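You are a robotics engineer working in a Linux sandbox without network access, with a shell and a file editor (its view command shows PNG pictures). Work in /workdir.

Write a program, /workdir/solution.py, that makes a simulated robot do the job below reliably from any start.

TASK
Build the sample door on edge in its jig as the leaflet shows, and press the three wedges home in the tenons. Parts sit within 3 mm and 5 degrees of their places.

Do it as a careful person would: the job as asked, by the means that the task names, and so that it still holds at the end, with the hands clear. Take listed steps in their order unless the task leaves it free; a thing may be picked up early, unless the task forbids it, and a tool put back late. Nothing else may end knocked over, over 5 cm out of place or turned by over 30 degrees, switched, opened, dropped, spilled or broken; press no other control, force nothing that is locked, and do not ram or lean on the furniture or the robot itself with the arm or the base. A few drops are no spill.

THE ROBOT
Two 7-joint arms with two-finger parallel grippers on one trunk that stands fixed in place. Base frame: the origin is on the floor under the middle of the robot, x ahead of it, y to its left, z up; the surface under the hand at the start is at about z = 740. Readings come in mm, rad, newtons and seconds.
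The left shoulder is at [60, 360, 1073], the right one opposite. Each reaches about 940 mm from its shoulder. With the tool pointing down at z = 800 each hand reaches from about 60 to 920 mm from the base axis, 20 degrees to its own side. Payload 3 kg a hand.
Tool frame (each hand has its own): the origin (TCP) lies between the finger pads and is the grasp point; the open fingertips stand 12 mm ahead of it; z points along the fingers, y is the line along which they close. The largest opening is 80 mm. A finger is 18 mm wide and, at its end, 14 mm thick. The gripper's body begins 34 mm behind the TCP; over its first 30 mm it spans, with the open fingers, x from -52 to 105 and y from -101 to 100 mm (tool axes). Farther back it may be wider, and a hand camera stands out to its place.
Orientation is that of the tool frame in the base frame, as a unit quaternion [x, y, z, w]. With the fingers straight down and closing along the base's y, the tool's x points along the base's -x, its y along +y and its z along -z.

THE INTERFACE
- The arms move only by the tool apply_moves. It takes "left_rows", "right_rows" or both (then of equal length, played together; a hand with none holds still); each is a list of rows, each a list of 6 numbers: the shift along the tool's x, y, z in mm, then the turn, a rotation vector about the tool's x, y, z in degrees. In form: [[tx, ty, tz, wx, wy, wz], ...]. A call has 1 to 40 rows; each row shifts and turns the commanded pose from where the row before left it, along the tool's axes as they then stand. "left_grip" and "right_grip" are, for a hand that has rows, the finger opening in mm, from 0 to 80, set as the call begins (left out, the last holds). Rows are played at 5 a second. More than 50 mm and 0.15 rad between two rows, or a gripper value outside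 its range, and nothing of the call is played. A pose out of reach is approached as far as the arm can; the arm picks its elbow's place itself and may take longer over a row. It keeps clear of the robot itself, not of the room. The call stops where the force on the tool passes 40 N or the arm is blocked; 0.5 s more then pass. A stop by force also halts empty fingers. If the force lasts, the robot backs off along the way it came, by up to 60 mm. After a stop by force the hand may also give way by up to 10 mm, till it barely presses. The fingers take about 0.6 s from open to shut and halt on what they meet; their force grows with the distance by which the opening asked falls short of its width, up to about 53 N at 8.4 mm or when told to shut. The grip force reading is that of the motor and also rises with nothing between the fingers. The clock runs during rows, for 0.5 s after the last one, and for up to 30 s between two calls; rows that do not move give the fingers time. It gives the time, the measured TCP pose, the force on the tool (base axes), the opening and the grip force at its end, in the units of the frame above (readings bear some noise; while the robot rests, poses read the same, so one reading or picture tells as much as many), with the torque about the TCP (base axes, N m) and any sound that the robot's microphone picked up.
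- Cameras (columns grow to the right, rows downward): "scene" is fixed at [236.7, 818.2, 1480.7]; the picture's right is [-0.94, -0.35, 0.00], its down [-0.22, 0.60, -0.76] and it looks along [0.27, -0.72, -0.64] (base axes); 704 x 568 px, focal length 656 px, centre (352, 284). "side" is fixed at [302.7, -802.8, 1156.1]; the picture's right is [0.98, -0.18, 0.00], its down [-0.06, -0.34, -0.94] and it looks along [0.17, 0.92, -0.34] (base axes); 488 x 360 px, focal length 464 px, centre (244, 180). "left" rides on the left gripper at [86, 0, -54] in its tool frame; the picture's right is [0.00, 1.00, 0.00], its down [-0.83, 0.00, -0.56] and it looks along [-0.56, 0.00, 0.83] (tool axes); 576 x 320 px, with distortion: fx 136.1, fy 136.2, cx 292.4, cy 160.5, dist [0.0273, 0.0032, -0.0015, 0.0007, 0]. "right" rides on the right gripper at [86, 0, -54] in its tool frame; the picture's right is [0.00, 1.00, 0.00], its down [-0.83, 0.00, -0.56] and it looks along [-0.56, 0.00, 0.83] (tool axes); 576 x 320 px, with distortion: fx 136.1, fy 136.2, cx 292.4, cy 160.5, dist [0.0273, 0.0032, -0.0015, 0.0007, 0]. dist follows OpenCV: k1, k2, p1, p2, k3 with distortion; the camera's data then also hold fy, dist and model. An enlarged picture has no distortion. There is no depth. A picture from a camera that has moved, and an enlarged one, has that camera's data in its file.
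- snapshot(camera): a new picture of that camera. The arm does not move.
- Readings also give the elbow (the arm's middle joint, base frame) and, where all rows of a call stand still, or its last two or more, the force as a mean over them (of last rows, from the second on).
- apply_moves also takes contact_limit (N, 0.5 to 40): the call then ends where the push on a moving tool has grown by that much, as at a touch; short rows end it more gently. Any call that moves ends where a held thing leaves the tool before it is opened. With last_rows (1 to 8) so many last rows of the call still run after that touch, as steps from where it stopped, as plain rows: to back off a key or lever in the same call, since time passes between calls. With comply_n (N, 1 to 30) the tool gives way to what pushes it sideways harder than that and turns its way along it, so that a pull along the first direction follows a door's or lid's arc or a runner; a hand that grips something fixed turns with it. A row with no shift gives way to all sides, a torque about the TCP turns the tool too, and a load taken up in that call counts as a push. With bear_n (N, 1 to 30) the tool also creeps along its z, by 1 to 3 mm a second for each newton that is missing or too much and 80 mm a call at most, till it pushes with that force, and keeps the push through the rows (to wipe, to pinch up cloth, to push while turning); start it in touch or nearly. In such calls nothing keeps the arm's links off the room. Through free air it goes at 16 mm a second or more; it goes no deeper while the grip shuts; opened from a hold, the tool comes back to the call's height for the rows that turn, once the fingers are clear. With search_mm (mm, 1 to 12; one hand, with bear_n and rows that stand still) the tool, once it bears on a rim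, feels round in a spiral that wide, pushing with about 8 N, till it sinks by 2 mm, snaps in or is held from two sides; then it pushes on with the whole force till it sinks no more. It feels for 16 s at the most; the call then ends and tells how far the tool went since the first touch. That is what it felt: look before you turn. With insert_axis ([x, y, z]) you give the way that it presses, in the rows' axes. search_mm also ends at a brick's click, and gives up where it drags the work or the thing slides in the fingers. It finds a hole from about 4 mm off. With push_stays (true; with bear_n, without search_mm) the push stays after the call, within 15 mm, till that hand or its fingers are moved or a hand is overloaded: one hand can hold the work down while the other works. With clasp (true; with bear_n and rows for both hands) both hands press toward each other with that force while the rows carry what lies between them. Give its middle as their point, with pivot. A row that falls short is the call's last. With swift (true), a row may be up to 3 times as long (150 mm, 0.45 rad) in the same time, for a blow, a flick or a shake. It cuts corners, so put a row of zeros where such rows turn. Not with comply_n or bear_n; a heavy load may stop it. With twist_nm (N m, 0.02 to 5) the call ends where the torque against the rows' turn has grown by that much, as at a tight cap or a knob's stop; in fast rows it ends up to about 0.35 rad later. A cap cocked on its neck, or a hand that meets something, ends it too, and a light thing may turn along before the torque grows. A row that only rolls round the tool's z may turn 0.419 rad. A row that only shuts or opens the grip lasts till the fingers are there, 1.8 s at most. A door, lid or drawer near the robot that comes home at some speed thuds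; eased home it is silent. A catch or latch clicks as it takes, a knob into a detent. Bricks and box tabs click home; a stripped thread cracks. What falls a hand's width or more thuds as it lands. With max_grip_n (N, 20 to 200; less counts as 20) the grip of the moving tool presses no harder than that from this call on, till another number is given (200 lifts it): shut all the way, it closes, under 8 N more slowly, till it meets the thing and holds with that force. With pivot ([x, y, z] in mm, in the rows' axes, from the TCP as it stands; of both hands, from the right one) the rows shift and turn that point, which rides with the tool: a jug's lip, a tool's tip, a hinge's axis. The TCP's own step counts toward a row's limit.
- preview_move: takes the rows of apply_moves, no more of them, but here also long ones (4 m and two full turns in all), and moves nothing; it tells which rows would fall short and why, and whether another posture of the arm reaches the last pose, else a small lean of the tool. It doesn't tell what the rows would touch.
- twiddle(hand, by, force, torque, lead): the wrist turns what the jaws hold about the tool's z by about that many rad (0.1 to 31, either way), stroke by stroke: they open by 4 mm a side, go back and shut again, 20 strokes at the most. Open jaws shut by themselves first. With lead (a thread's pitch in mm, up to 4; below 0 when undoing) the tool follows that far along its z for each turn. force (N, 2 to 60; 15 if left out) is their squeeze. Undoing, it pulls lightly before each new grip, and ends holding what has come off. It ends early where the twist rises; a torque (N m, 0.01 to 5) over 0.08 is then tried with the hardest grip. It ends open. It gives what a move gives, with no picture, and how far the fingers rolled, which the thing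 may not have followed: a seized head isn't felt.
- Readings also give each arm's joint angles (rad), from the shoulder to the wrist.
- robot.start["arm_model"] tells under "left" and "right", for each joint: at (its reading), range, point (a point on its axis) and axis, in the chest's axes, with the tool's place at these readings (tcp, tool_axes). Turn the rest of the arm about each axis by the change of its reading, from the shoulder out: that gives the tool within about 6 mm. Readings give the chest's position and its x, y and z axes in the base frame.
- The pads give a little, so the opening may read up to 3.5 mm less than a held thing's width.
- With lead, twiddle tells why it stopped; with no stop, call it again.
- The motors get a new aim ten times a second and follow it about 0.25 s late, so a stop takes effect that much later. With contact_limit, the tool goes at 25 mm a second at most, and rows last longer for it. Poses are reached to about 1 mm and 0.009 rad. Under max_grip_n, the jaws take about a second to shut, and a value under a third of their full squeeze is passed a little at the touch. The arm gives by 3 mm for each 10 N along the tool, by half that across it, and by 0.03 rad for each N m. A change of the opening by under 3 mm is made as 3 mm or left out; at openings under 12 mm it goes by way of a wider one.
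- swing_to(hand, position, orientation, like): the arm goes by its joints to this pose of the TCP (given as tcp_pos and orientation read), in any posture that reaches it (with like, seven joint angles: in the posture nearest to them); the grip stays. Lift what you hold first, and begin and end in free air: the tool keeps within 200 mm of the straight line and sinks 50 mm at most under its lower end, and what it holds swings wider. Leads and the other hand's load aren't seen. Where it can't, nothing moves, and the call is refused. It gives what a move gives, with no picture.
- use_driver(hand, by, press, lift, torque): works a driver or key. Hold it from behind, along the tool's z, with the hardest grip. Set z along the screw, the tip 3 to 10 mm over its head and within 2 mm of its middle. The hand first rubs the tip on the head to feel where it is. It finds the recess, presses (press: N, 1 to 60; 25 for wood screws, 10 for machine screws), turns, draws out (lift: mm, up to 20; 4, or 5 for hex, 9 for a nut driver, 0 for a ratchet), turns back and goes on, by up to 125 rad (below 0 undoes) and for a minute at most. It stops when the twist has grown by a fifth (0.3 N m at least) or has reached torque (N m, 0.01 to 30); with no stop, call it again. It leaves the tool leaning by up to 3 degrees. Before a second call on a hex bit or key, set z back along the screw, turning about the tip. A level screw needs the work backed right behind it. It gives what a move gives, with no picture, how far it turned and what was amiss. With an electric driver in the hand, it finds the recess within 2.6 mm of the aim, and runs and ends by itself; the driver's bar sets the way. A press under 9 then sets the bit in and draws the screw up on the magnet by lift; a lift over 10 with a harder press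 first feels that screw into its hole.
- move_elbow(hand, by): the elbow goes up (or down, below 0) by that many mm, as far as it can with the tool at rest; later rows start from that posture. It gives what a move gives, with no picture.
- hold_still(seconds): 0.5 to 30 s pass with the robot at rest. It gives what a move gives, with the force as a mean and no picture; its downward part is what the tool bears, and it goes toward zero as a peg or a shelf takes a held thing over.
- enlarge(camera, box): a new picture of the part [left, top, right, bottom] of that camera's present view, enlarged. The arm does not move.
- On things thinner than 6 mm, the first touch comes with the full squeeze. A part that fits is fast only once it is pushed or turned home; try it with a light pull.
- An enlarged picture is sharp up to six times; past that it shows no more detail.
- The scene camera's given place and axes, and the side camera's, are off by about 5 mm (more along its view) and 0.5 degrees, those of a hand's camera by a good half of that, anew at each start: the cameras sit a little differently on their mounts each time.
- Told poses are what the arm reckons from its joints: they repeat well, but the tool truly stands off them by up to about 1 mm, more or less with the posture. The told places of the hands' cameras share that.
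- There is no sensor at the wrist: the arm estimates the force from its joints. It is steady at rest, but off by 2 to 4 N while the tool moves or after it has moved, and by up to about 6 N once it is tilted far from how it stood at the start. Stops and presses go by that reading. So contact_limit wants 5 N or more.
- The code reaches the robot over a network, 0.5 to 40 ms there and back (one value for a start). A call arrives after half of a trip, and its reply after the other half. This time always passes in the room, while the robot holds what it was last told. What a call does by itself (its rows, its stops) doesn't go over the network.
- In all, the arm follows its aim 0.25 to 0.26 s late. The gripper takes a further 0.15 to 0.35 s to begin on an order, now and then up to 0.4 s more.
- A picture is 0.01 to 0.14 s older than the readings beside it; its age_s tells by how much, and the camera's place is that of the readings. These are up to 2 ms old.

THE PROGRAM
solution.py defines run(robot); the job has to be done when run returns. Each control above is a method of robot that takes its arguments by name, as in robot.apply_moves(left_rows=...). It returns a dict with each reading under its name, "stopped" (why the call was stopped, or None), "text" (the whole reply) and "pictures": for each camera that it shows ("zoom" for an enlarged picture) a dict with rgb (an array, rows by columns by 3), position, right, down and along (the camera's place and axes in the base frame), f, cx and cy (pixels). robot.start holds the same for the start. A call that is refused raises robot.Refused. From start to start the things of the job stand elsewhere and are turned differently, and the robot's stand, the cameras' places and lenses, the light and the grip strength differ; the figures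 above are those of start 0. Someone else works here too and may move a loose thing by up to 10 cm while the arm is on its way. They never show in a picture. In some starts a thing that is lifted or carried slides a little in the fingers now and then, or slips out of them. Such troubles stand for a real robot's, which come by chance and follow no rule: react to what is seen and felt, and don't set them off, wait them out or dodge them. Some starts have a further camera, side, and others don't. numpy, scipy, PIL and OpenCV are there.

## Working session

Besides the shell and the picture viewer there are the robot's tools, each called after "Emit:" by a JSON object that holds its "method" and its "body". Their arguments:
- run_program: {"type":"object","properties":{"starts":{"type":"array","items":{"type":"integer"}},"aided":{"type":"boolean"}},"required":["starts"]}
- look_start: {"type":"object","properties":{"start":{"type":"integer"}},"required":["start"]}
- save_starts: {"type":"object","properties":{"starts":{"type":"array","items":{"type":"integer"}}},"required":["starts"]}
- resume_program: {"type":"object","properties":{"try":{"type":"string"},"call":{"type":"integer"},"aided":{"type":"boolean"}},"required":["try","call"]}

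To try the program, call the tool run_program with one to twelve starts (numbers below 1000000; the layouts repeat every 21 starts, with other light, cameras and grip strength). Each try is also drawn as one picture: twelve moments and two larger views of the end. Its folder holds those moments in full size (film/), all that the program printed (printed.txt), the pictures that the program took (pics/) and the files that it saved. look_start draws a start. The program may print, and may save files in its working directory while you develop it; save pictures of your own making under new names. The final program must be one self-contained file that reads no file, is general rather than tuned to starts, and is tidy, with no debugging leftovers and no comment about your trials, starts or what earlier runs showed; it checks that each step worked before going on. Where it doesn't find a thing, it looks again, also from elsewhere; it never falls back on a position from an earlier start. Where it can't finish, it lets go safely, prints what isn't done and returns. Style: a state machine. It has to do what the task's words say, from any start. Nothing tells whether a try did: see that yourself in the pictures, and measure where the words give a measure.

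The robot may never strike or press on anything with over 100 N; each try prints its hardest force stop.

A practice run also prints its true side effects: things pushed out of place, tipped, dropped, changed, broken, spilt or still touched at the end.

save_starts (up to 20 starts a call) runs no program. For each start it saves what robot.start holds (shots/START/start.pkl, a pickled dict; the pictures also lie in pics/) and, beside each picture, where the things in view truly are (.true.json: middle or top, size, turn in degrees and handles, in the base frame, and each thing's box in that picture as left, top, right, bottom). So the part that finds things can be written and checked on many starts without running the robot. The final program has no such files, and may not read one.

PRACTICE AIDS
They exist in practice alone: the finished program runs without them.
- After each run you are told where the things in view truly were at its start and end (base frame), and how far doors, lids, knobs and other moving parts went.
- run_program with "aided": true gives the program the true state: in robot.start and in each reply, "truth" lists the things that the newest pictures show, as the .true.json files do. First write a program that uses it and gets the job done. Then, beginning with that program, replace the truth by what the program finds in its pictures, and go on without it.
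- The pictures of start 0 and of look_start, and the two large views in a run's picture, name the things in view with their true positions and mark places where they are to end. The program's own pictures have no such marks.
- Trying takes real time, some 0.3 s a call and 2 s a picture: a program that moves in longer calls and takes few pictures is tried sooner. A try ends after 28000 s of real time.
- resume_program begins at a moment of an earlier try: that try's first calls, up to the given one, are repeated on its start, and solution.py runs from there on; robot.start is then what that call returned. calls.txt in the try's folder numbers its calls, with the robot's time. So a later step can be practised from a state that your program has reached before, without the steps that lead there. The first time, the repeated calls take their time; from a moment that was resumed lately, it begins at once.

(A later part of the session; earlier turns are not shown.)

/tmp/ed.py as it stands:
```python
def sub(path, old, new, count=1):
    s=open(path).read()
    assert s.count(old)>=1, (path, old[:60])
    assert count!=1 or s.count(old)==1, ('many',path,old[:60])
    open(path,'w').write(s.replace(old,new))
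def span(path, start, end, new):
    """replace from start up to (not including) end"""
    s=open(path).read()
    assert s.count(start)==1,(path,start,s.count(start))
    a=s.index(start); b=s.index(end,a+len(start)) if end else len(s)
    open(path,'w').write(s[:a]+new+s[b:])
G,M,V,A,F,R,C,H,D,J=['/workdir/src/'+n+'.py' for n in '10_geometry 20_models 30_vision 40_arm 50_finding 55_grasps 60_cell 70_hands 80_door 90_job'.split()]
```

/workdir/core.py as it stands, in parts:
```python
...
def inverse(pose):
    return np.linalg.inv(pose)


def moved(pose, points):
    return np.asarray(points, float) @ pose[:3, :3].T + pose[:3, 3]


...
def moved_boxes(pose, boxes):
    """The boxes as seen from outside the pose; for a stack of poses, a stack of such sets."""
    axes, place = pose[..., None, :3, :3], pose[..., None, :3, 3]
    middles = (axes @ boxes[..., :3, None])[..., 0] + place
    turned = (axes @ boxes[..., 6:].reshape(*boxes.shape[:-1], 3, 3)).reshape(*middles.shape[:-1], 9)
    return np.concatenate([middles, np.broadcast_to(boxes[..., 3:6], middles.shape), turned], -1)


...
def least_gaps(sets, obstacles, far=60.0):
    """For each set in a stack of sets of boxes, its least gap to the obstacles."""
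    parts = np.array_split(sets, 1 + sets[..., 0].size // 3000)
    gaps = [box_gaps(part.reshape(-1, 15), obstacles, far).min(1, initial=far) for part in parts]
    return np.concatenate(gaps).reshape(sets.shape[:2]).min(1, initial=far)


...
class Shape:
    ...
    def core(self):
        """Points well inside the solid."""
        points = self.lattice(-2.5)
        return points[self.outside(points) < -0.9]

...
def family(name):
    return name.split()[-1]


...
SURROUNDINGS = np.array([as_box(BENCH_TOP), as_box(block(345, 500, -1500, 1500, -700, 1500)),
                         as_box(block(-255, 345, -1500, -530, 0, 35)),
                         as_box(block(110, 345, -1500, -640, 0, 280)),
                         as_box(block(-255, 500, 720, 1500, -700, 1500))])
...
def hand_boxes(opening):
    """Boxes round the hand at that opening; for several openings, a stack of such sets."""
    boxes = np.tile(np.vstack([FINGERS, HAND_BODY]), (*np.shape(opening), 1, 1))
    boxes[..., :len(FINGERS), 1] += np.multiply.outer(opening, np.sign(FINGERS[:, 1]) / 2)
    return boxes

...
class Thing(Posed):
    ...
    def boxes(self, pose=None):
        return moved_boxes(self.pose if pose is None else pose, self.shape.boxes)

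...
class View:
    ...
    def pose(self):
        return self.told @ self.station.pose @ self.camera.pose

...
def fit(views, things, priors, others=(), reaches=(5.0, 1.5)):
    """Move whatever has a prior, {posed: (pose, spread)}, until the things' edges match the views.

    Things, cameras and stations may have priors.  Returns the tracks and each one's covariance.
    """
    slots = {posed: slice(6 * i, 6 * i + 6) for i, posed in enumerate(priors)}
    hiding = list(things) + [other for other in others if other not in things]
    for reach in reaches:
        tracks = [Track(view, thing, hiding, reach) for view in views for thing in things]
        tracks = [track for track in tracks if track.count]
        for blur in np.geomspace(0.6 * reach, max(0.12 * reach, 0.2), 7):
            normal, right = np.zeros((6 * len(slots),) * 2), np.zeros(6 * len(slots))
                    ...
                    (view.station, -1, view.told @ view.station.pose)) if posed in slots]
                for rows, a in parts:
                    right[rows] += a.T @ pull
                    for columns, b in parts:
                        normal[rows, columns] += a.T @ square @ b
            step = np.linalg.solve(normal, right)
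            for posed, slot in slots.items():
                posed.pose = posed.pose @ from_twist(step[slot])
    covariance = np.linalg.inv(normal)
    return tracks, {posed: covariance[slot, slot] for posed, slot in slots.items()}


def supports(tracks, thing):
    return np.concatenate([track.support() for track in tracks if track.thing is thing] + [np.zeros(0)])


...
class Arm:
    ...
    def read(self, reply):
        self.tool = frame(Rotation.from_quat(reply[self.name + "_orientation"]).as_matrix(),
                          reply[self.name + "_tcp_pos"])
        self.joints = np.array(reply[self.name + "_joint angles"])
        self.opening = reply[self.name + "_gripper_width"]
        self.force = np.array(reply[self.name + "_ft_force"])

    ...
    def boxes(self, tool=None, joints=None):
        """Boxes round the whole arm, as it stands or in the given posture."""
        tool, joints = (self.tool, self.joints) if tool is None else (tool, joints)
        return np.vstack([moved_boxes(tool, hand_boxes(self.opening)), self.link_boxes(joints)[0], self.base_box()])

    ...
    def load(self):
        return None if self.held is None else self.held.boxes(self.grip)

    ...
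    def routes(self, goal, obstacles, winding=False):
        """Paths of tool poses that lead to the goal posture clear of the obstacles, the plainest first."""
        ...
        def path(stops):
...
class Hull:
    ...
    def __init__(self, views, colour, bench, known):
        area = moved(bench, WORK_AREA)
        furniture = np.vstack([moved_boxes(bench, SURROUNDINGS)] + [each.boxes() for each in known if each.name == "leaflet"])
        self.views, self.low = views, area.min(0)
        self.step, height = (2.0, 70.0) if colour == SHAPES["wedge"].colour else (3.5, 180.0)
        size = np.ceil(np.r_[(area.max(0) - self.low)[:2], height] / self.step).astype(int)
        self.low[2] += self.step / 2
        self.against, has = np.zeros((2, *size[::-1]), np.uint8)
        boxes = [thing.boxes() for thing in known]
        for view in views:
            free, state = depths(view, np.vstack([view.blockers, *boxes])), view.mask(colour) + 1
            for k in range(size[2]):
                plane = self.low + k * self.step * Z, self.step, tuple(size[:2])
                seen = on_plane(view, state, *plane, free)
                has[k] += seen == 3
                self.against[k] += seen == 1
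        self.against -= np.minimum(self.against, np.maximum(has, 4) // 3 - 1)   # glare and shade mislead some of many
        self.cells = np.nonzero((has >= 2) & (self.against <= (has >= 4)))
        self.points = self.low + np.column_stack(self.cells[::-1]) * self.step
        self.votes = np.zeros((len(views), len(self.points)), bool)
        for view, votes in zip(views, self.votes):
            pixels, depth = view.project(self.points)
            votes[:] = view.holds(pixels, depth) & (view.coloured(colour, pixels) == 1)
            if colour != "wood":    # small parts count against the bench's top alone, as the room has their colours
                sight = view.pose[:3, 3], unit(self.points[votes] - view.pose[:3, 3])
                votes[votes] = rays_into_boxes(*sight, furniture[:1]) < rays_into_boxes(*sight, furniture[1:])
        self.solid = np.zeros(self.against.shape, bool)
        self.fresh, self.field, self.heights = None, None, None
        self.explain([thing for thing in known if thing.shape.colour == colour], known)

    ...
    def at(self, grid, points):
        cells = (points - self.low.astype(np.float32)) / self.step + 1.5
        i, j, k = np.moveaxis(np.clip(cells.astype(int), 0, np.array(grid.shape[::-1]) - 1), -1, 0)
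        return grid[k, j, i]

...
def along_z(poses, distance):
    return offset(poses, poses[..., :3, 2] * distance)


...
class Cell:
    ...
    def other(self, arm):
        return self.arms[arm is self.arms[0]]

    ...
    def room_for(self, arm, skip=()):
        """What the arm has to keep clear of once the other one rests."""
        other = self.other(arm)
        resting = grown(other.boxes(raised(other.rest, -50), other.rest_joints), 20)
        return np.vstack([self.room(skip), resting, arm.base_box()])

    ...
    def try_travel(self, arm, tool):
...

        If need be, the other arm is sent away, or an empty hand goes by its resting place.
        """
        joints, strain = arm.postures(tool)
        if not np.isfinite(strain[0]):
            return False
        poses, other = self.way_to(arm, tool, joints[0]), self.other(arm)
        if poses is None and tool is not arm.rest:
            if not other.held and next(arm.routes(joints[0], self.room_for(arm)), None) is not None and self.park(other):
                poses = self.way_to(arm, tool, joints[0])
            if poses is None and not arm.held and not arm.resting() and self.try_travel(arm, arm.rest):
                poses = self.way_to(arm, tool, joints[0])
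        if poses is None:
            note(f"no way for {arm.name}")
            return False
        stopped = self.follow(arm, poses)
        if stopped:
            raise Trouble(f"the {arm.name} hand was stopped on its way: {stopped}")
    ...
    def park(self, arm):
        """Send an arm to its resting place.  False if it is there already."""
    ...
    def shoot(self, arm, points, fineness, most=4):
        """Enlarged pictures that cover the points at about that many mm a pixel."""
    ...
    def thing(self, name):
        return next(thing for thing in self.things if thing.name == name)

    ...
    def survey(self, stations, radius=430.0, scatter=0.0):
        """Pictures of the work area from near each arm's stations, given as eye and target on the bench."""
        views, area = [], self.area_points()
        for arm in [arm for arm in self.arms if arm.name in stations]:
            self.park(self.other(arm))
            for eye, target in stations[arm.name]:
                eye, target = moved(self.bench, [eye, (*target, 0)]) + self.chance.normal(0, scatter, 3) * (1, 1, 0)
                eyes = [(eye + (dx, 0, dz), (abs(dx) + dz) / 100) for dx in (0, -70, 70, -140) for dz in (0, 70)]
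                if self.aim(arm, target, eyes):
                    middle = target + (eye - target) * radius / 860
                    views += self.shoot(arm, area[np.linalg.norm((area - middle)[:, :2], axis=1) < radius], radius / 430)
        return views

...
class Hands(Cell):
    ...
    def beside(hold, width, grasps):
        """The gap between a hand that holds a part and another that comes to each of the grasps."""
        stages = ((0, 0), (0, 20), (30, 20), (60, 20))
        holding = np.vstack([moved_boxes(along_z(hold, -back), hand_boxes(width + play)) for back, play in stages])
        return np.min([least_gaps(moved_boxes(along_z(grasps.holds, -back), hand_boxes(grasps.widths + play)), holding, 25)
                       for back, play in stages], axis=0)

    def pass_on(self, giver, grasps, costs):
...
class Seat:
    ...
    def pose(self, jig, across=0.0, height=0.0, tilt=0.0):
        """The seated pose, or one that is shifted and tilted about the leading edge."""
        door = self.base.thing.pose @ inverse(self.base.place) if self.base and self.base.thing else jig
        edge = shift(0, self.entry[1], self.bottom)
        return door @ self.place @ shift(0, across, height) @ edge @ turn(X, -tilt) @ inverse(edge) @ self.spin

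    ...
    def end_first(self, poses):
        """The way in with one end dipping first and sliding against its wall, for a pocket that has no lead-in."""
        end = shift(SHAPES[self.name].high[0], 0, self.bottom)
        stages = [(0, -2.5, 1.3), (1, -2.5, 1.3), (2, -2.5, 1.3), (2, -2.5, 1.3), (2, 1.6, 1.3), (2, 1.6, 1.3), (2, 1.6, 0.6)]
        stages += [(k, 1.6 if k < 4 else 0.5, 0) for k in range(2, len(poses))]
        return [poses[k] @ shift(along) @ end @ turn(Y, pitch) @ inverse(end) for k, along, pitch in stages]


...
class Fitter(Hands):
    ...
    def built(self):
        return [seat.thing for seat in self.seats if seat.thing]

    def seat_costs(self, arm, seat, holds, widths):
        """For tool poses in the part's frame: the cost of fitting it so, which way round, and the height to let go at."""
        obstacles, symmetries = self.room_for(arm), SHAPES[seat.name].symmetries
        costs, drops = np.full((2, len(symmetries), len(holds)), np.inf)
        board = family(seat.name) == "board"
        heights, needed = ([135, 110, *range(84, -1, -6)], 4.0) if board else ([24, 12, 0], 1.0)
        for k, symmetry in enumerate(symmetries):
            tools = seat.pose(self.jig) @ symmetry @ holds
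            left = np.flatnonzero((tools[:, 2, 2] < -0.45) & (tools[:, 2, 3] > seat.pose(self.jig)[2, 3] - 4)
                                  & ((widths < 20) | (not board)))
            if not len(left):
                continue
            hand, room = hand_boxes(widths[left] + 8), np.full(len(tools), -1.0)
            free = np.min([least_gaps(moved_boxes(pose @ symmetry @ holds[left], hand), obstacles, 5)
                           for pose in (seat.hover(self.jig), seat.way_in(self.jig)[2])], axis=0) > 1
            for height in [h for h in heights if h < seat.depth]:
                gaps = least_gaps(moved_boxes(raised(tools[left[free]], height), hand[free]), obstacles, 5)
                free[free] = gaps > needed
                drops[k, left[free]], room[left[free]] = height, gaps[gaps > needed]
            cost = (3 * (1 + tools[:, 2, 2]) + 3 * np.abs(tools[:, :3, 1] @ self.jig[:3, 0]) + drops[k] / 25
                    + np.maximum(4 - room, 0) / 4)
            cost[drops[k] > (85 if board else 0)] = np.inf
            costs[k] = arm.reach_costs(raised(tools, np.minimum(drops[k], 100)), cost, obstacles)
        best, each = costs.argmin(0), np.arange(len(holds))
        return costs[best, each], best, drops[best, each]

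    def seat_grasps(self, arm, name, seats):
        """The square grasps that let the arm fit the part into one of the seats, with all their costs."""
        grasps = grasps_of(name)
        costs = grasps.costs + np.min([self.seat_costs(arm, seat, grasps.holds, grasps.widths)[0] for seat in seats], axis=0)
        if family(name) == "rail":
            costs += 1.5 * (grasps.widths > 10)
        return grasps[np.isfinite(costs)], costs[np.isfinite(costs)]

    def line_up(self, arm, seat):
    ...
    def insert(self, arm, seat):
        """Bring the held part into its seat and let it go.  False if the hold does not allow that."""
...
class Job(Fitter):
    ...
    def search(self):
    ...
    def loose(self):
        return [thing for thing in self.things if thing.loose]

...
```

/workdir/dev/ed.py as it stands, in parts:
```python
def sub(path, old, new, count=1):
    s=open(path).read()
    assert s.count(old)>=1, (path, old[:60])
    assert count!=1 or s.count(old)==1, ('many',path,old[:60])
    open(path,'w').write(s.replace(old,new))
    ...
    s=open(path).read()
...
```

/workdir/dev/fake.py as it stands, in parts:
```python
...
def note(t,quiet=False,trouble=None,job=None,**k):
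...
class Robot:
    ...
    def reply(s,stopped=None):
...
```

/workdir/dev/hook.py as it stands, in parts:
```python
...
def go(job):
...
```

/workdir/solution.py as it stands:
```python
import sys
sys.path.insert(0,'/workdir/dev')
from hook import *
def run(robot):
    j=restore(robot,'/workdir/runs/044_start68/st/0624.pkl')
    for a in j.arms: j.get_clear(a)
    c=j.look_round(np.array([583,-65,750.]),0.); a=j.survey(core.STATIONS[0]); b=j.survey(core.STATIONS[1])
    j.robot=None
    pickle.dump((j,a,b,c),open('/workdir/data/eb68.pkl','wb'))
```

```bash
cd /workdir; grep -n "fit(" src/*.py | grep -v "def " | cut -c1-150; grep -v '^\s*note(' core.py | awk 'length>120' | wc -l; for f in src/*.py; do awk -v f=$f 'length>120 && !/^ *note\(/ {print f":"FNR": "length}' $f; done; python3 - <<'EOF'
import re,ast,collections
s=''.join(l for l in open('/workdir/core.py') if not re.match(r'\s*note\(',l))
t=ast.parse(s)
words=collections.Counter(re.findall(r'[A-Za-z_]\w*',s))
for n in ast.walk(t):
    if isinstance(n,(ast.FunctionDef,ast.ClassDef)) and words[n.name]<2: print('unused',n.name)
    if isinstance(n,ast.Name) and isinstance(n.ctx,ast.Store) and words[n.id]<2: print('unused',n.id)
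    if isinstance(n,ast.Attribute) and isinstance(n.ctx,ast.Store) and words[n.attr]<2: print('unused',n.attr)
for f in ast.walk(t):
    if isinstance(f,ast.FunctionDef):
        st={n.id for n in ast.walk(f) if isinstance(n,ast.Name) and isinstance(n.ctx,ast.Store)}|{a.arg for a in f.args.args}
        ld={n.id for n in ast.walk(f) if isinstance(n,ast.Name) and isinstance(n.ctx,ast.Load)}
        if st-ld-{'_','self'}: print(f.name,st-ld-{'_'})
EOF
cat src/40_arm.py
```

```text
src/50_finding.py:230:    return supports(fit(showing(views, thing), [thing], {thing: (thing.pose, spread)}, others, reaches)[0], thing)
src/50_finding.py:312:        tracks = fit(views, [seen], {seen: (seen.pose, spread)}, others, (4.0, 2.0, 1.0))[0]
src/60_cell.py:257:        fit(views, self.things, {**priors, **station_priors(views)}, (), (9.0, 4.0, 1.5))
src/60_cell.py:268:        fit(views, references, {view.station: (np.eye(4), 2 * ARM_ERROR)}, self.things, (4.0, 2.0, 1.0))
src/80_door.py:237:        fit(views, things[:2], station_priors(views), self.things, (3.0, 1.2))
src/90_job.py:63:        fit(views, self.things[:len(FIXTURES)], station_priors(views), self.things, (4.0, 1.2))
8
src/50_finding.py:114: 126
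src/60_cell.py:101: 121
src/60_cell.py:244: 121
src/70_hands.py:226: 123
src/80_door.py:63: 126
src/80_door.py:94: 122
src/80_door.py:122: 125
src/90_job.py:198: 123
unused __getitem__
unused force

# ---------------------------------------------------------------- arms

DOWN = frame(np.diag([-1.0, 1.0, -1.0]))
READY = np.array([0.0, 0.0, 0.0, 2.1, 0.0, 1.0, 0.0])


class Trouble(Exception):
    """A step did not go as planned."""


class Lost(Trouble):
    """A thing is not where it was thought to be."""


def rotation_errors(wanted, actual):
    return Rotation.from_matrix(wanted @ actual.transpose(0, 2, 1)).as_rotvec()


class Arm:
    """One arm: its kinematics, its latest readings and what it holds."""

    def __init__(self, name, start):
        self.name, self.side = name, 1 if name == "left" else -1
        model = start["arm_model"][name]
        chest = frame(np.transpose(start["chest axes"]), start["chest position"])
        self.zero, (self.low, self.high) = np.array(model["at"]), np.transpose(model["range"])
        self.pivots, self.axes = moved(chest, model["point"]), unit(model["axis"]) @ chest[:3, :3].T
        self.tool_zero = chest @ frame(Rotation.from_matrix(np.transpose(model["tool_axes"])).as_matrix(),
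                                       model["tcp"])
        self.read(start)
        picture = start["pictures"][name]
        axes = Rotation.from_matrix(np.column_stack([picture["right"], picture["down"], picture["along"]]))
        self.mount = inverse(frame(self.tool_zero[:3, :3], self.tool[:3, 3])) @ frame(
            axes.as_matrix(), picture["position"])
        self.camera = Camera(name, picture)
        self.rest = shift(300, 450 * self.side, BENCH_HEIGHT + 390) @ DOWN
        self.rest_joints = self.postures(self.rest)[0]
        self.held, self.grip = None, None       # the held thing and its pose in the tool frame

    def read(self, reply):
        self.tool = frame(Rotation.from_quat(reply[self.name + "_orientation"]).as_matrix(),
                          reply[self.name + "_tcp_pos"])
        self.joints = np.array(reply[self.name + "_joint angles"])
        self.opening = reply[self.name + "_gripper_width"]
        self.force = np.array(reply[self.name + "_ft_force"])

    def forward(self, joints):
        """For rows of joint angles: tool poses, and each joint's pivot and axis."""
        joints = np.atleast_2d(joints)
        axes, place = np.eye(3)[None], np.zeros((1, 3))
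        pivots, directions = np.empty((2, len(joints), 7, 3))
        for i, (pivot, axis) in enumerate(zip(self.pivots, self.axes)):
            pivots[:, i], directions[:, i] = axes @ pivot + place, axes @ axis
            angle, cross = (joints[:, i] - self.zero[i])[:, None, None], np.cross(np.eye(3), axis)
            axes = axes @ (np.eye(3) + np.sin(angle) * cross + (1 - np.cos(angle)) * (cross @ cross))
            place = pivots[:, i] - axes @ pivot
        tools = np.tile(np.eye(4), (len(joints), 1, 1))
        tools[:, :3, :3], tools[:, :3, 3] = axes @ self.tool_zero[:3, :3], axes @ self.tool_zero[:3, 3] + place
        return tools, pivots, directions

    def solve(self, tools, joints, rounds=25):
        """Joint angles for the tool poses, from the given ones on, and which poses were reached."""
        tools = np.reshape(tools, (-1, 4, 4))
        joints = np.array(np.broadcast_to(joints, (len(tools), 7)))
        for count in range(rounds + 1):
            now, pivots, axes = self.forward(joints)
            error = np.hstack([(tools[:, :3, 3] - now[:, :3, 3]) / 300,
                               rotation_errors(tools[:, :3, :3], now[:, :3, :3])])
            size = np.linalg.norm(error, axis=1, keepdims=True)
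            if count == rounds:
                return joints, size[:, 0] < 0.004
            rates = np.concatenate([np.cross(axes, now[:, None, :3, 3] - pivots) / 300, axes], axis=2)
            ease = (READY - joints) * (0.15, 0, 0.15, 0, 0.05, 0, 0) * (count < rounds - 4)
            rest = error * np.minimum(1, 0.6 / np.maximum(size, 1e-9)) - (ease[:, None] @ rates)[:, 0]
            square = rates.transpose(0, 2, 1) @ rates + 0.004 * np.eye(6)
            joints = np.clip(joints + ease + (rates @ np.linalg.solve(square, rest[..., None]))[..., 0],
                             self.low, self.high)

    def postures(self, tools):
        """An easy posture for each tool pose and its strain, which is infinite out of reach."""
        tools = np.reshape(tools, (-1, 4, 4))
        seeds = np.tile(READY, (len(tools), 1))
        wrist = tools[:, :3, 3] - 200 * tools[:, :3, 2] - self.pivots[0]
        seeds[:, 0] = np.arctan2(wrist[:, 1], wrist[:, 0]) * np.sign(self.axes[0, 2])
        now, _, axes = self.forward(seeds)
        spin = Rotation.from_matrix(tools[:, :3, :3] @ now[:, :3, :3].transpose(0, 2, 1)).as_quat()
        roll = 2 * np.arctan2((spin[:, :3] * axes[:, 6]).sum(1), spin[:, 3])
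        middle = (self.low[6] + self.high[6]) / 2
        seeds[:, 6] = np.clip((roll - middle + np.pi) % (2 * np.pi) - np.pi + middle, self.low[6], self.high[6])
        joints, reached = self.solve(tools, seeds)
        return joints, np.where(reached, self.strain(joints), np.inf)

    def reach_costs(self, tools, costs, obstacles):
        """The costs with the strain of each pose added; infinite out of reach or where a link is blocked."""
        costs, free = np.array(costs, float), np.flatnonzero(np.isfinite(costs))
        if len(free):
            joints, strain = self.postures(tools[free])
            costs[free] += np.where(least_gaps(self.link_boxes(joints)[:, 1:], obstacles) > 5, strain, np.inf)
        return costs

    def strain(self, joints):
        """Grows as joints near their ends or the elbow nears the stretch."""
        room = np.minimum(joints - self.low, self.high - joints)
        room[:, 3] = np.minimum(room[:, 3], joints[:, 3] - 0.55)
        cost = (np.maximum(0.5 - room, 0) ** 2).sum(1) * 12 + 0.15 * joints[:, 4] ** 2
        return np.where(room.min(1) > 0.1, cost, np.inf)

    def link_boxes(self, joints):
        """For rows of joint angles, boxes round the upper arm, the forearm and the wrist."""
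        shoulder, elbow, wrist = self.forward(joints)[1][:, [0, 3, 4]].transpose(1, 0, 2)
        along = unit(wrist - elbow)
        return np.stack([rod_box(shoulder, elbow, 70), rod_box(elbow - 60 * along, wrist - 150 * along, 70),
                         rod_box(wrist - 150 * along, wrist + 55 * along, 72)], 1)

    def boxes(self, tool=None, joints=None):
        """Boxes round the whole arm, as it stands or in the given posture."""
        tool, joints = (self.tool, self.joints) if tool is None else (tool, joints)
        return np.vstack([moved_boxes(tool, hand_boxes(self.opening)), self.link_boxes(joints)[0], self.base_box()])

    def base_box(self):
        return rod_box(self.pivots[0] - 340 * Z, self.pivots[0] + 70 * Z, 95)

    def gaps(self, tools, obstacles, opening=None, load=None, joints=None):
        """For each tool pose, the least gap from the obstacles to the hand, its load and (with joints) the links."""
        tools = np.reshape(tools, (-1, 4, 4))
        sets = [moved_boxes(tools, hand_boxes(self.opening if opening is None else opening))]
        if load is not None:
            sets.append(moved_boxes(tools, load))
        if joints is not None:
            sets.append(self.link_boxes(joints)[:, 1:])
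        return least_gaps(np.concatenate(sets, 1), obstacles)

    def resting(self):
        return apart(self.tool, self.rest)[0] < 10

    def load(self):
        return None if self.held is None else self.held.boxes(self.grip)

    def plain_detours(self, ends):
        """Lists of postures to go by between two postures: none, then higher ones, then random ones."""
        yield []
        tools = self.forward(ends)[0]
        for height, back in itertools.product((0, 50, 110, 180), (0, 80, 160)):
            lifted = [shift(-back, 0, tools[:, 2, 3].max() + height - tool[2, 3]) @ tool for tool in tools]
            joints, reached = self.solve(lifted, ends)
            yield from (joints[pick] for pick in ([0], [1], [0, 1]) if reached[pick].all())
        chance = np.random.default_rng(0)
        yield from (ends + chance.normal(0, spread, (2, 7)) for spread in np.linspace(0.15, 0.5, 80))

    def winding_detours(self, goal, path):
        """Ever longer chains of random postures, for getting out of a corner."""
        chance, chains = np.random.default_rng(0), [[self.joints]]
        for _ in range(600):
            chain = chains[int(len(chains) * chance.random() ** 0.5)]
            step = chain[-1] + 0.1 * (goal - chain[-1]) + chance.normal(0, 0.15, 7)
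            if path([chain[-1], step]) is not None:
                chains.append(chain + [step])
                yield chains[-1][1:]

    def routes(self, goal, obstacles, winding=False):
        """Paths of tool poses that lead to the goal posture clear of the obstacles, the plainest first."""

        def gaps(joints):
            return np.column_stack([self.gaps(self.forward(joints)[0], obstacles, None, self.load()),
                                    least_gaps(self.link_boxes(joints)[:, 1:], obstacles)])

        def path(stops):
            stops = np.clip(stops, self.low, self.high)
            joints = np.vstack([np.linspace(a, b, 2 + int(self.travel(a, b) / 12))[1:]
                                for a, b in zip(stops, stops[1:])])
            away = np.maximum(np.abs(joints - self.joints).max(1, keepdims=True) - 0.08, 0)
            least = np.minimum(needed, at_start + 100 * away)
            free = all((gaps(joints[k::3]) >= least[k::3]).all() for k in range(min(3, len(joints))))
            return self.forward(joints)[0] if free else None

        ends = np.array([self.joints, goal])
        at_start, at_goal = gaps(ends)
        needed = np.clip(0.85 * np.minimum(at_start, at_goal), 0.3, (15, 10))
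        if (at_goal >= needed).all():
            for via in itertools.chain(self.plain_detours(ends), self.winding_detours(goal, path) if winding else ()):
                if (tools := path([self.joints, *via, goal])) is not None:
                    yield tools

    def travel(self, a, b):
        """Roughly how far the hand's corners move between two postures."""
        tools = self.forward(np.linspace(a, b, 5))[0]
        return sum(max(d, 3.5 * angle) for d, angle in map(apart, tools, tools[1:]))
```

```bash
cd /workdir; cat > /tmp/e4.py <<'EOF'
import sys; sys.path.insert(0,'/workdir/dev')
from ed import *
sub(V,"Returns the tracks and each one's covariance.","Returns the tracks.")
span(V,"    covariance = np.linalg.inv(normal)","\n\ndef supports","    return tracks\n")
sub(F,"others, reaches)[0], thing)","others, reaches), thing)")
sub(F,"(4.0, 2.0, 1.0))[0]","(4.0, 2.0, 1.0))")
sub(A,'''self.force = np.array(reply[self.name + "_ft_force"])''','''self.force = np.array(reply[self.name + "_ft_force"])  # dev''')
sub(F,'''        furniture = np.vstack([moved_boxes(bench, SURROUNDINGS)] + [each.boxes() for each in known if each.name == "leaflet"])
''','''        furniture = np.vstack([moved_boxes(bench, SURROUNDINGS)]
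                              + [thing.boxes() for thing in known if thing.name == "leaflet"])
''')
sub(C,'''            if not other.held and next(arm.routes(joints[0], self.room_for(arm)), None) is not None and self.park(other):
''','''            helps = not other.held and next(arm.routes(joints[0], self.room_for(arm)), None) is not None
            if helps and self.park(other):
''')
sub(C,'''                    views += self.shoot(arm, area[np.linalg.norm((area - middle)[:, :2], axis=1) < radius], radius / 430)
''','''                    near = np.linalg.norm((area - middle)[:, :2], axis=1) < radius
                    views += self.shoot(arm, area[near], radius / 430)
''')
sub(H,'''        return np.min([least_gaps(moved_boxes(along_z(grasps.holds, -back), hand_boxes(grasps.widths + play)), holding, 25)
                       for back, play in stages], axis=0)
''','''        coming = (moved_boxes(along_z(grasps.holds, -back), hand_boxes(grasps.widths + play)) for back, play in stages)
        return np.min([least_gaps(boxes, holding, 25) for boxes in coming], axis=0)
''')
sub(D,'''        stages = [(0, -2.5, 1.3), (1, -2.5, 1.3), (2, -2.5, 1.3), (2, -2.5, 1.3), (2, 1.6, 1.3), (2, 1.6, 1.3), (2, 1.6, 0.6)]
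''','''        stages = [(k, -2.5, 1.3) for k in (0, 1, 2, 2)] + [(2, 1.6, pitch) for pitch in (1.3, 1.3, 0.6)]
''')
sub(D,'''"""For tool poses in the part's frame: the cost of fitting it so, which way round, and the height to let go at."""''',
'''"""For tool poses in the part's frame: the cost of fitting it so, which way round, how high to let go."""''')
sub(D,'''        costs = grasps.costs + np.min([self.seat_costs(arm, seat, grasps.holds, grasps.widths)[0] for seat in seats], axis=0)
''','''        costs = grasps.costs + self.fitting_costs(arm, seats, grasps)
''')
sub(D,'''    def seat_grasps(self''','''    def fitting_costs(self, arm, seats, grasps):
        return np.min([self.seat_costs(arm, seat, grasps.holds, grasps.widths)[0] for seat in seats], axis=0)

    def seat_grasps(self''')
sub(J,'''            if family(name) == "rail":
                return costs
            return np.min([costs] + [self.seat_costs(arm, seat, grasps.holds, grasps.widths)[0] for seat in seats], axis=0)
''','''            return costs if family(name) == "rail" else np.minimum(costs, self.fitting_costs(arm, seats, grasps))
''')
sub('/workdir/build.sh',"grep -v '^\\s*note(' core.py","grep -v '^\\s*note(\\|# dev$' core.py")
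EOF
python3 /tmp/e4.py; ./build.sh final; cat build.sh; awk 'length>120' solution.py; grep -c "note\|# dev" solution.py; grep -n "fit(" dev/*.py | grep "\[0\]\|\[1\]" | cut -c1-100; export OMP_NUM_THREADS=1; (python3 dev/fake.py -d 0.1 -s 1 0 1 2 3 4 8 > /tmp/o1.txt 2>&1) & (python3 dev/fake.py -d 0.1 -s 1 11 12 13 14 15 17 > /tmp/o2.txt 2>&1); wait; cat /tmp/o1.txt /tmp/o2.txt | cut -c1-200
```

```text
#!/bin/bash
# ./build.sh -> core.py (library for dev) ; ./build.sh final -> solution.py
cd /workdir
cat src/*.py > core.py
if [ "$1" = final ]; then grep -v '^\s*note(\|# dev$' core.py > solution.py; fi
0
Still running in the background as job /tmp/bash_jobs.1000/cc7efcd1a142 (pid 14214).
```

```bash
cat /tmp/o1.txt /tmp/o2.txt | cut -c1-200
```

```text
0 OK calls 335 cpu 61 drops 4 {'slide': 2, 'put_aside': 0, 'search': 4, 'recover': 4} passes 7 worst 2.1 ['slipped']
1 OK calls 346 cpu 70 drops 3 {'slide': 3, 'put_aside': 2, 'search': 3, 'recover': 3} passes 6 worst 2.0 ['slipped']
2 OK calls 258 cpu 49 drops 0 {'slide': 0, 'put_aside': 2, 'search': 0, 'recover': 0} passes 4 worst 3.3 []
3 FAIL wedge calls 337 cpu 70 drops 1 {'slide': 1, 'put_aside': 1, 'search': 12, 'recover': 12} passes 3 worst 2.8 ['slipped', 'the wedge cannot be grasped']
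4 FAIL red board calls 437 cpu 193 drops 3 {'slide': 25, 'put_aside': 3, 'search': 3, 'recover': 3} passes 5 worst 1.9 ['slipped']
8 FAIL red board calls 401 cpu 314 drops 5 {'slide': 18, 'put_aside': 2, 'search': 6, 'recover': 7} passes 4 worst 2.6 ['slipped', 'the hands find no place to meet']
11 OK calls 291 cpu 67 drops 1 {'slide': 1, 'put_aside': 3, 'search': 1, 'recover': 1} passes 4 worst 2.9 ['slipped']
12 FAIL lock rail calls 199 cpu 90 drops 2 {'slide': 0, 'put_aside': 0, 'search': 13, 'recover': 13} passes 3 worst 1.8 ['slipped', 'the end rail cannot be grasped']
13 FAIL end rail calls 182 cpu 39 drops 1 {'slide': 1, 'put_aside': 1, 'search': 11, 'recover': 11} passes 2 worst 2.4 ['slipped', 'the end rail cannot be grasped']
14 OK calls 310 cpu 61 drops 1 {'slide': 2, 'put_aside': 3, 'search': 1, 'recover': 1} passes 4 worst 1.4 ['slipped']
15 OK calls 368 cpu 69 drops 4 {'slide': 4, 'put_aside': 1, 'search': 4, 'recover': 4} passes 8 worst 1.6 ['slipped']
17 OK calls 307 cpu 66 drops 2 {'slide': 2, 'put_aside': 1, 'search': 2, 'recover': 2} passes 6 worst 2.8 ['slipped']
```

```bash
cd /workdir; cat dev/fake.py
```

```text
# kinematic fake: python dev/fake.py [-v] [-d prob] [-s seed] N...
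import sys,time,pickle,traceback,getopt
sys.path.insert(0,'/workdir'); sys.dont_write_bytecode=True
import numpy as np, core
from core import *
np.set_printoptions(precision=1,suppress=True,linewidth=200)
opts,args=getopt.getopt(sys.argv[1:],'vd:s:m:'); opts=dict(opts)
VERB='-v' in opts; DROP=float(opts.get('-d',0)); SEED=int(opts.get('-s',0)); MOVE=float(opts.get('-m',0))
LOG=[]
def note(t,quiet=False,trouble=None,job=None,**k):
    if trouble is not None and not isinstance(trouble,Trouble): t+=traceback.format_exc()
    if job is not None: job.trace.append(job.state)
    if not quiet: LOG.append(t)
    if VERB and not quiet and not t.startswith(('check','seen','grip','confirm','line_up','  ','==','view','meet','pass_on')): print(t)
core.note=note; core.print=lambda *a: None
core.look_for=lambda views,thing,poses,*a,**k:(0.8 if poses[0][2,3]<(thing.pose[2,3]+2) else 0.1,poses[0])
core.in_fingers=lambda views,thing,*a:(0.8,thing.pose)
core.coloured_share=lambda *a:(1.0,50)
core.place_exactly=lambda *a,**k:None; core.fit=lambda *a,**k:None; core.station_priors=lambda v:{}
core.groove_darkness=lambda views,rail,side,o: 0.6 if rail.truth=='lock rail' or side==rail.groove else 0
core.stile_evidence=lambda views,st,o: np.array([10.0*(v.name==st.truth and apart(v.pose,st.pose)[1]<1) for v in variants(STILES,st.pose)])
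class Robot:
    class Refused(Exception): pass
    def __init__(s,start): s.start=start; s.calls=0; s.width=None; s.t=0
    def reply(s,stopped=None):
        r={'stopped':stopped,'heard':'snap'}
        for a in s.job.arms:
            t,q,o=s.st[a.name]; n=a.name
            r.update({n+'_orientation':Rotation.from_matrix(t[:3,:3]).as_quat(),n+'_tcp_pos':t[:3,3],n+'_joint angles':q,n+'_gripper_width':o,n+'_ft_force':np.zeros(3)})
        return r
    def preview_move(s,**k): return {'text':'every row is in reach'}
    def move_elbow(s,hand,by):
        a=next(a for a in s.job.arms if a.name==hand); s.st[hand][1]=a.postures(a.tool)[0][0]; return s.reply()
    def apply_moves(s,**k):
        s.calls+=1; stopped=None
        for a in s.job.arms:
            rows=k.get(a.name+'_rows')
            if not rows: continue
            assert len(rows)<=40
            t,q,o=s.st[a.name]
            for r in rows:
                if np.linalg.norm(r[:3])>50 or np.linalg.norm(r[3:])>8.59: raise s.Refused('row too long')
                t=t@from_twist(np.r_[r[:3],np.radians(r[3:])]); qq,ok=a.solve(t,q,8); q=qq[0]
            qq,ok=a.solve(t,q,12)
            if not ok[0]: t=a.forward(qq)[0][0]
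            g=k.get(a.name+'_grip')
            if g is not None: o=g if g>0 or s.width is None else s.width
            s.st[a.name]=[t,qq[0],o]; s.t+=len(rows)/5+.5
            if k.get('contact_limit')==5: stopped='touch'
        return s.reply(stopped)
class Fake(Job):
    def shoot(s,*a,**k): return [None]
    def arm_error(s,*a): return np.eye(4)
    def start(s): return 'choose'
    def search(s): s.survey(STATIONS[0]); return 'choose'
    def close_on(s,arm,thing,tool,way,grasp):
        s.robot.width=min(w for _,w,_ in SITES[family(thing.name)] if abs(w-grasp.widths)<6); super().close_on(arm,thing,tool,way,grasp); s.robot.width=None
    def identify(s,h):
        super().identify(h); h.held.groove=1
    def scatter(s,thing,at,spread):
        for i in range(500):
            face=FLAT[s.rng.integers(2 if family(thing.name) in('board','wedge') else 4)][0] if family(thing.name)!='stile' else turn(X,90*s.rng.integers(4))
            face=raised(face,-moved(face,thing.shape.corners)[:,2].min())
            p=shift(*(at[:2]+s.rng.uniform(-1,1,2)*(spread+i/5)),s.bench[2,3])@turn(Z,s.rng.uniform(0,360))@face
            ob=s.room([thing])
            if box_gaps(thing.boxes(raised(p,2)),ob).min()>0 and s.on_bench(p[:3,3],15): break
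        thing.pose=p; thing.sure=thing.shape.colour!='wood' or family(thing.name)=='stile' and abs(p[2,2])>.9; note(f'SCATTER {thing.name} at {moved(inverse(s.bench),p[:3,3])}'); s.drops+=1
    def deliver(s):
        if s.rng.random()<DROP:
            th,s.arm.held=s.arm.held,None; s.scatter(th,th.pose[:3,3]+s.rng.random()*(s.bench[:3,3]-th.pose[:3,3]),40); raise Lost('slipped')
        return super().deliver()
    def set_down(s,arm,*a):
        th=arm.held
        if not super().set_down(arm,*a): return False
        th.pose=raised(th.pose,3)
        if np.abs(th.pose[2,:3]).max()<.995: s.scatter(th,th.pose[:3,3],10)
        return True
for n in map(int,args):
    c=pickle.load(open(f'/workdir/data/d{n}.pkl','rb'))['cell']
    r=Robot(pickle.load(open(f'/workdir/shots/{n}/start.pkl','rb'))); j=Fake(r); r.job=j; r.st={a.name:[a.rest,a.rest_joints[0],80] for a in j.arms}; j.take(r.reply())
    j.bench=c.bench; j.things=[Thing(t.name,SHAPES[t.name],t.pose) for t in c.things]; j.trace=[]; j.rng=np.random.default_rng(n+100*SEED); j.drops=0; j.calibrated=True
    j.things+=[Thing(('white' if i in(2,3) else 'red')+' board',SHAPES['red board'],j.thing('board rack').pose@p) for i,p in enumerate(RACK_SLOTS)]+[Thing('wedge',SHAPES['wedge'],j.thing('wedge stand').pose@p) for p in WEDGE_SLOTS]
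    rails=[t for t in j.things if family(t.name)=='rail']
    for i,t in enumerate(j.rng.permutation(rails)): t.truth='end rail' if i else 'lock rail'; t.groove=j.rng.choice([-1,1])
    for t in j.things[5:]:
        t.loose=True; t.sure=family(t.name)!='rail'
        if t.name in STILES: t.truth=t.name
    if MOVE:
        for t in j.rng.permutation(j.things[5:10])[:int(MOVE)]: j.scatter(t,t.pose[:3,3],70)
    LOG.clear(); t0=time.time(); j.run(); j.robot=None; j.__class__=Job; pickle.dump(j,open(f"/tmp/fake{n}.pkl","wb"))
    undone=[s.name for s in j.seats if not s.settled]
    print(n,'OK' if not undone else f'FAIL {undone[0]}',f'calls {r.calls} cpu {time.time()-t0:.0f} drops {j.drops}',{k:j.trace.count(k) for k in('slide','put_aside','search','recover')},'passes',sum(l.startswith('pass_on') for l in LOG),'worst',max([0]+[float(l.split("cost ")[1].split()[0]) for l in LOG if l.startswith("fetch")]),sorted(set(l[8:] for l in LOG if l.startswith('TROUBLE'))),flush=True)
```

```bash
cd /workdir; cat > /tmp/t9.py <<'EOF'
import sys,pickle,time
sys.path.insert(0,'/workdir')
import numpy as np, core
from core import *
np.set_printoptions(precision=1,suppress=True,linewidth=200)
for n in sys.argv[1:]:
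    j=pickle.load(open(f'/tmp/fake{n}.pkl','rb')); B=inverse(j.bench)
    print(n,'bench',j.bench[:2,3],'built',len(j.built()),'leaflet',moved(B,j.thing('leaflet').pose[:3,3]))
    for t in j.loose():
        if t.shape.colour=='wood' or t.pose[2,3]<755: print('    ',t.name,moved(B,t.pose[:3,3]),'long',(B@t.pose)[:3,:3]@t.shape.length_axis,t.attempts[:3],len(t.attempts), 'T' if t in j.targets else '')
EOF
python3 /tmp/t9.py 3 4 8 12 13
```

```text
3 bench [706.  -79.3] built 13 leaflet [138.1   0.    4.1]
     wedge [ 50.7 -15.8   4.3] long [0.1 1.  0. ] [] 0 T
4 bench [606.1  20.5] built 9 leaflet [125.5 -59.9   4.4]
     lock stile [-206.6   -0.5   18.2] long [-0.1  1.  -0. ] [] 0 
     red board [  68.4 -172.2    4.5] long [-0. -1.  0.] ['right', 'right', 'right'] 23 T
8 bench [455.6 -29.4] built 8 leaflet [137.7  -0.    4.7]
     lock stile [-165.2    0.    18.2] long [-0. -1. -0.] [] 0 
     red board [102.4 177.1   4.5] long [ 0.2 -1.  -0. ] ['right', 'left', 'left'] 17 T
     red board [  68.4 -100.5    4.4] long [0.1 1.  0. ] [] 0 T
12 bench [655.3  19.2] built 3 leaflet [130.3 -51.2   4.6]
     lock stile [-209.6 -122.1   18.2] long [-0.  1. -0.] [] 0 
     end rail [72.8 68.5 11. ] long [-0.2 -1.  -0. ] [] 0 T
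13 bench [ 656.6 -129.9] built 3 leaflet [125.9  84.1   3.8]
     lock stile [-213.4  -99.7   18.2] long [ 0.1  1.  -0. ] [] 0 
     end rail [73.6 84.9 11.1] long [-0.2  1.   0. ] [] 0 T
```

```bash
cd /workdir; python3 - <<'EOF'
import glob,re
for f in sorted(glob.glob('runs/0[0-4]*/log.txt')):
    L=open(f).read().split('\n'); last=None; lastk=''
    for i,l in enumerate(L):
        m=re.match(r'\[(\d+) (\d+)s',l)
        if not m: continue
        if re.search(r'\] (confirm|pass_on|grip|meet cost|groove|line_up|stile scores|entered)',l): 
            k=re.search(r'\] (\w+)',l).group(1)
            if k in('confirm','pass_on'): last=(k,int(m.group(2))); lastk=''
            else: lastk+=k[:2]+' '
        if 'has left the fingers' in l and 'TROUBLE' in l and not any('INJECT' in x for x in L[max(0,i-4):i]) and last:
            print(f[5:-8],l.split('TROUBLE the ')[1][:12],'after',last[0],int(m.group(2))-last[1],'s',lastk)
EOF
```

```text
023_start5 end rail has after confirm 5 s 
032_start30 white board  after confirm 6 s 
035_start32 lock stile h after confirm 13 s gr 
035_start32 hinge stile  after confirm 8 s 
035_start36 white board  after confirm 8 s 
035_start36 white board  after confirm 7 s 
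037_start38 end rail has after confirm 57 s gr me gr me gr gr me gr me gr me 
037_start38 end rail has after confirm 26 s gr me gr me gr me 
037_start38 red board ha after confirm 6 s 
037_start38 red board ha after confirm 7 s 
041_start34 end rail has after confirm 7 s 
041_start43 wedge has le after confirm 11 s gr 
042_start56 end rail has after confirm 5 s 
042_start57 end rail has after confirm 11 s gr me 
042_start57 wedge has le after confirm 12 s gr 
044_start49 hinge stile  after confirm 12 s gr 
044_start49 end rail has after confirm 7 s 
044_start49 lock rail ha after confirm 13 s gr me 
044_start49 white board  after confirm 6 s 
```

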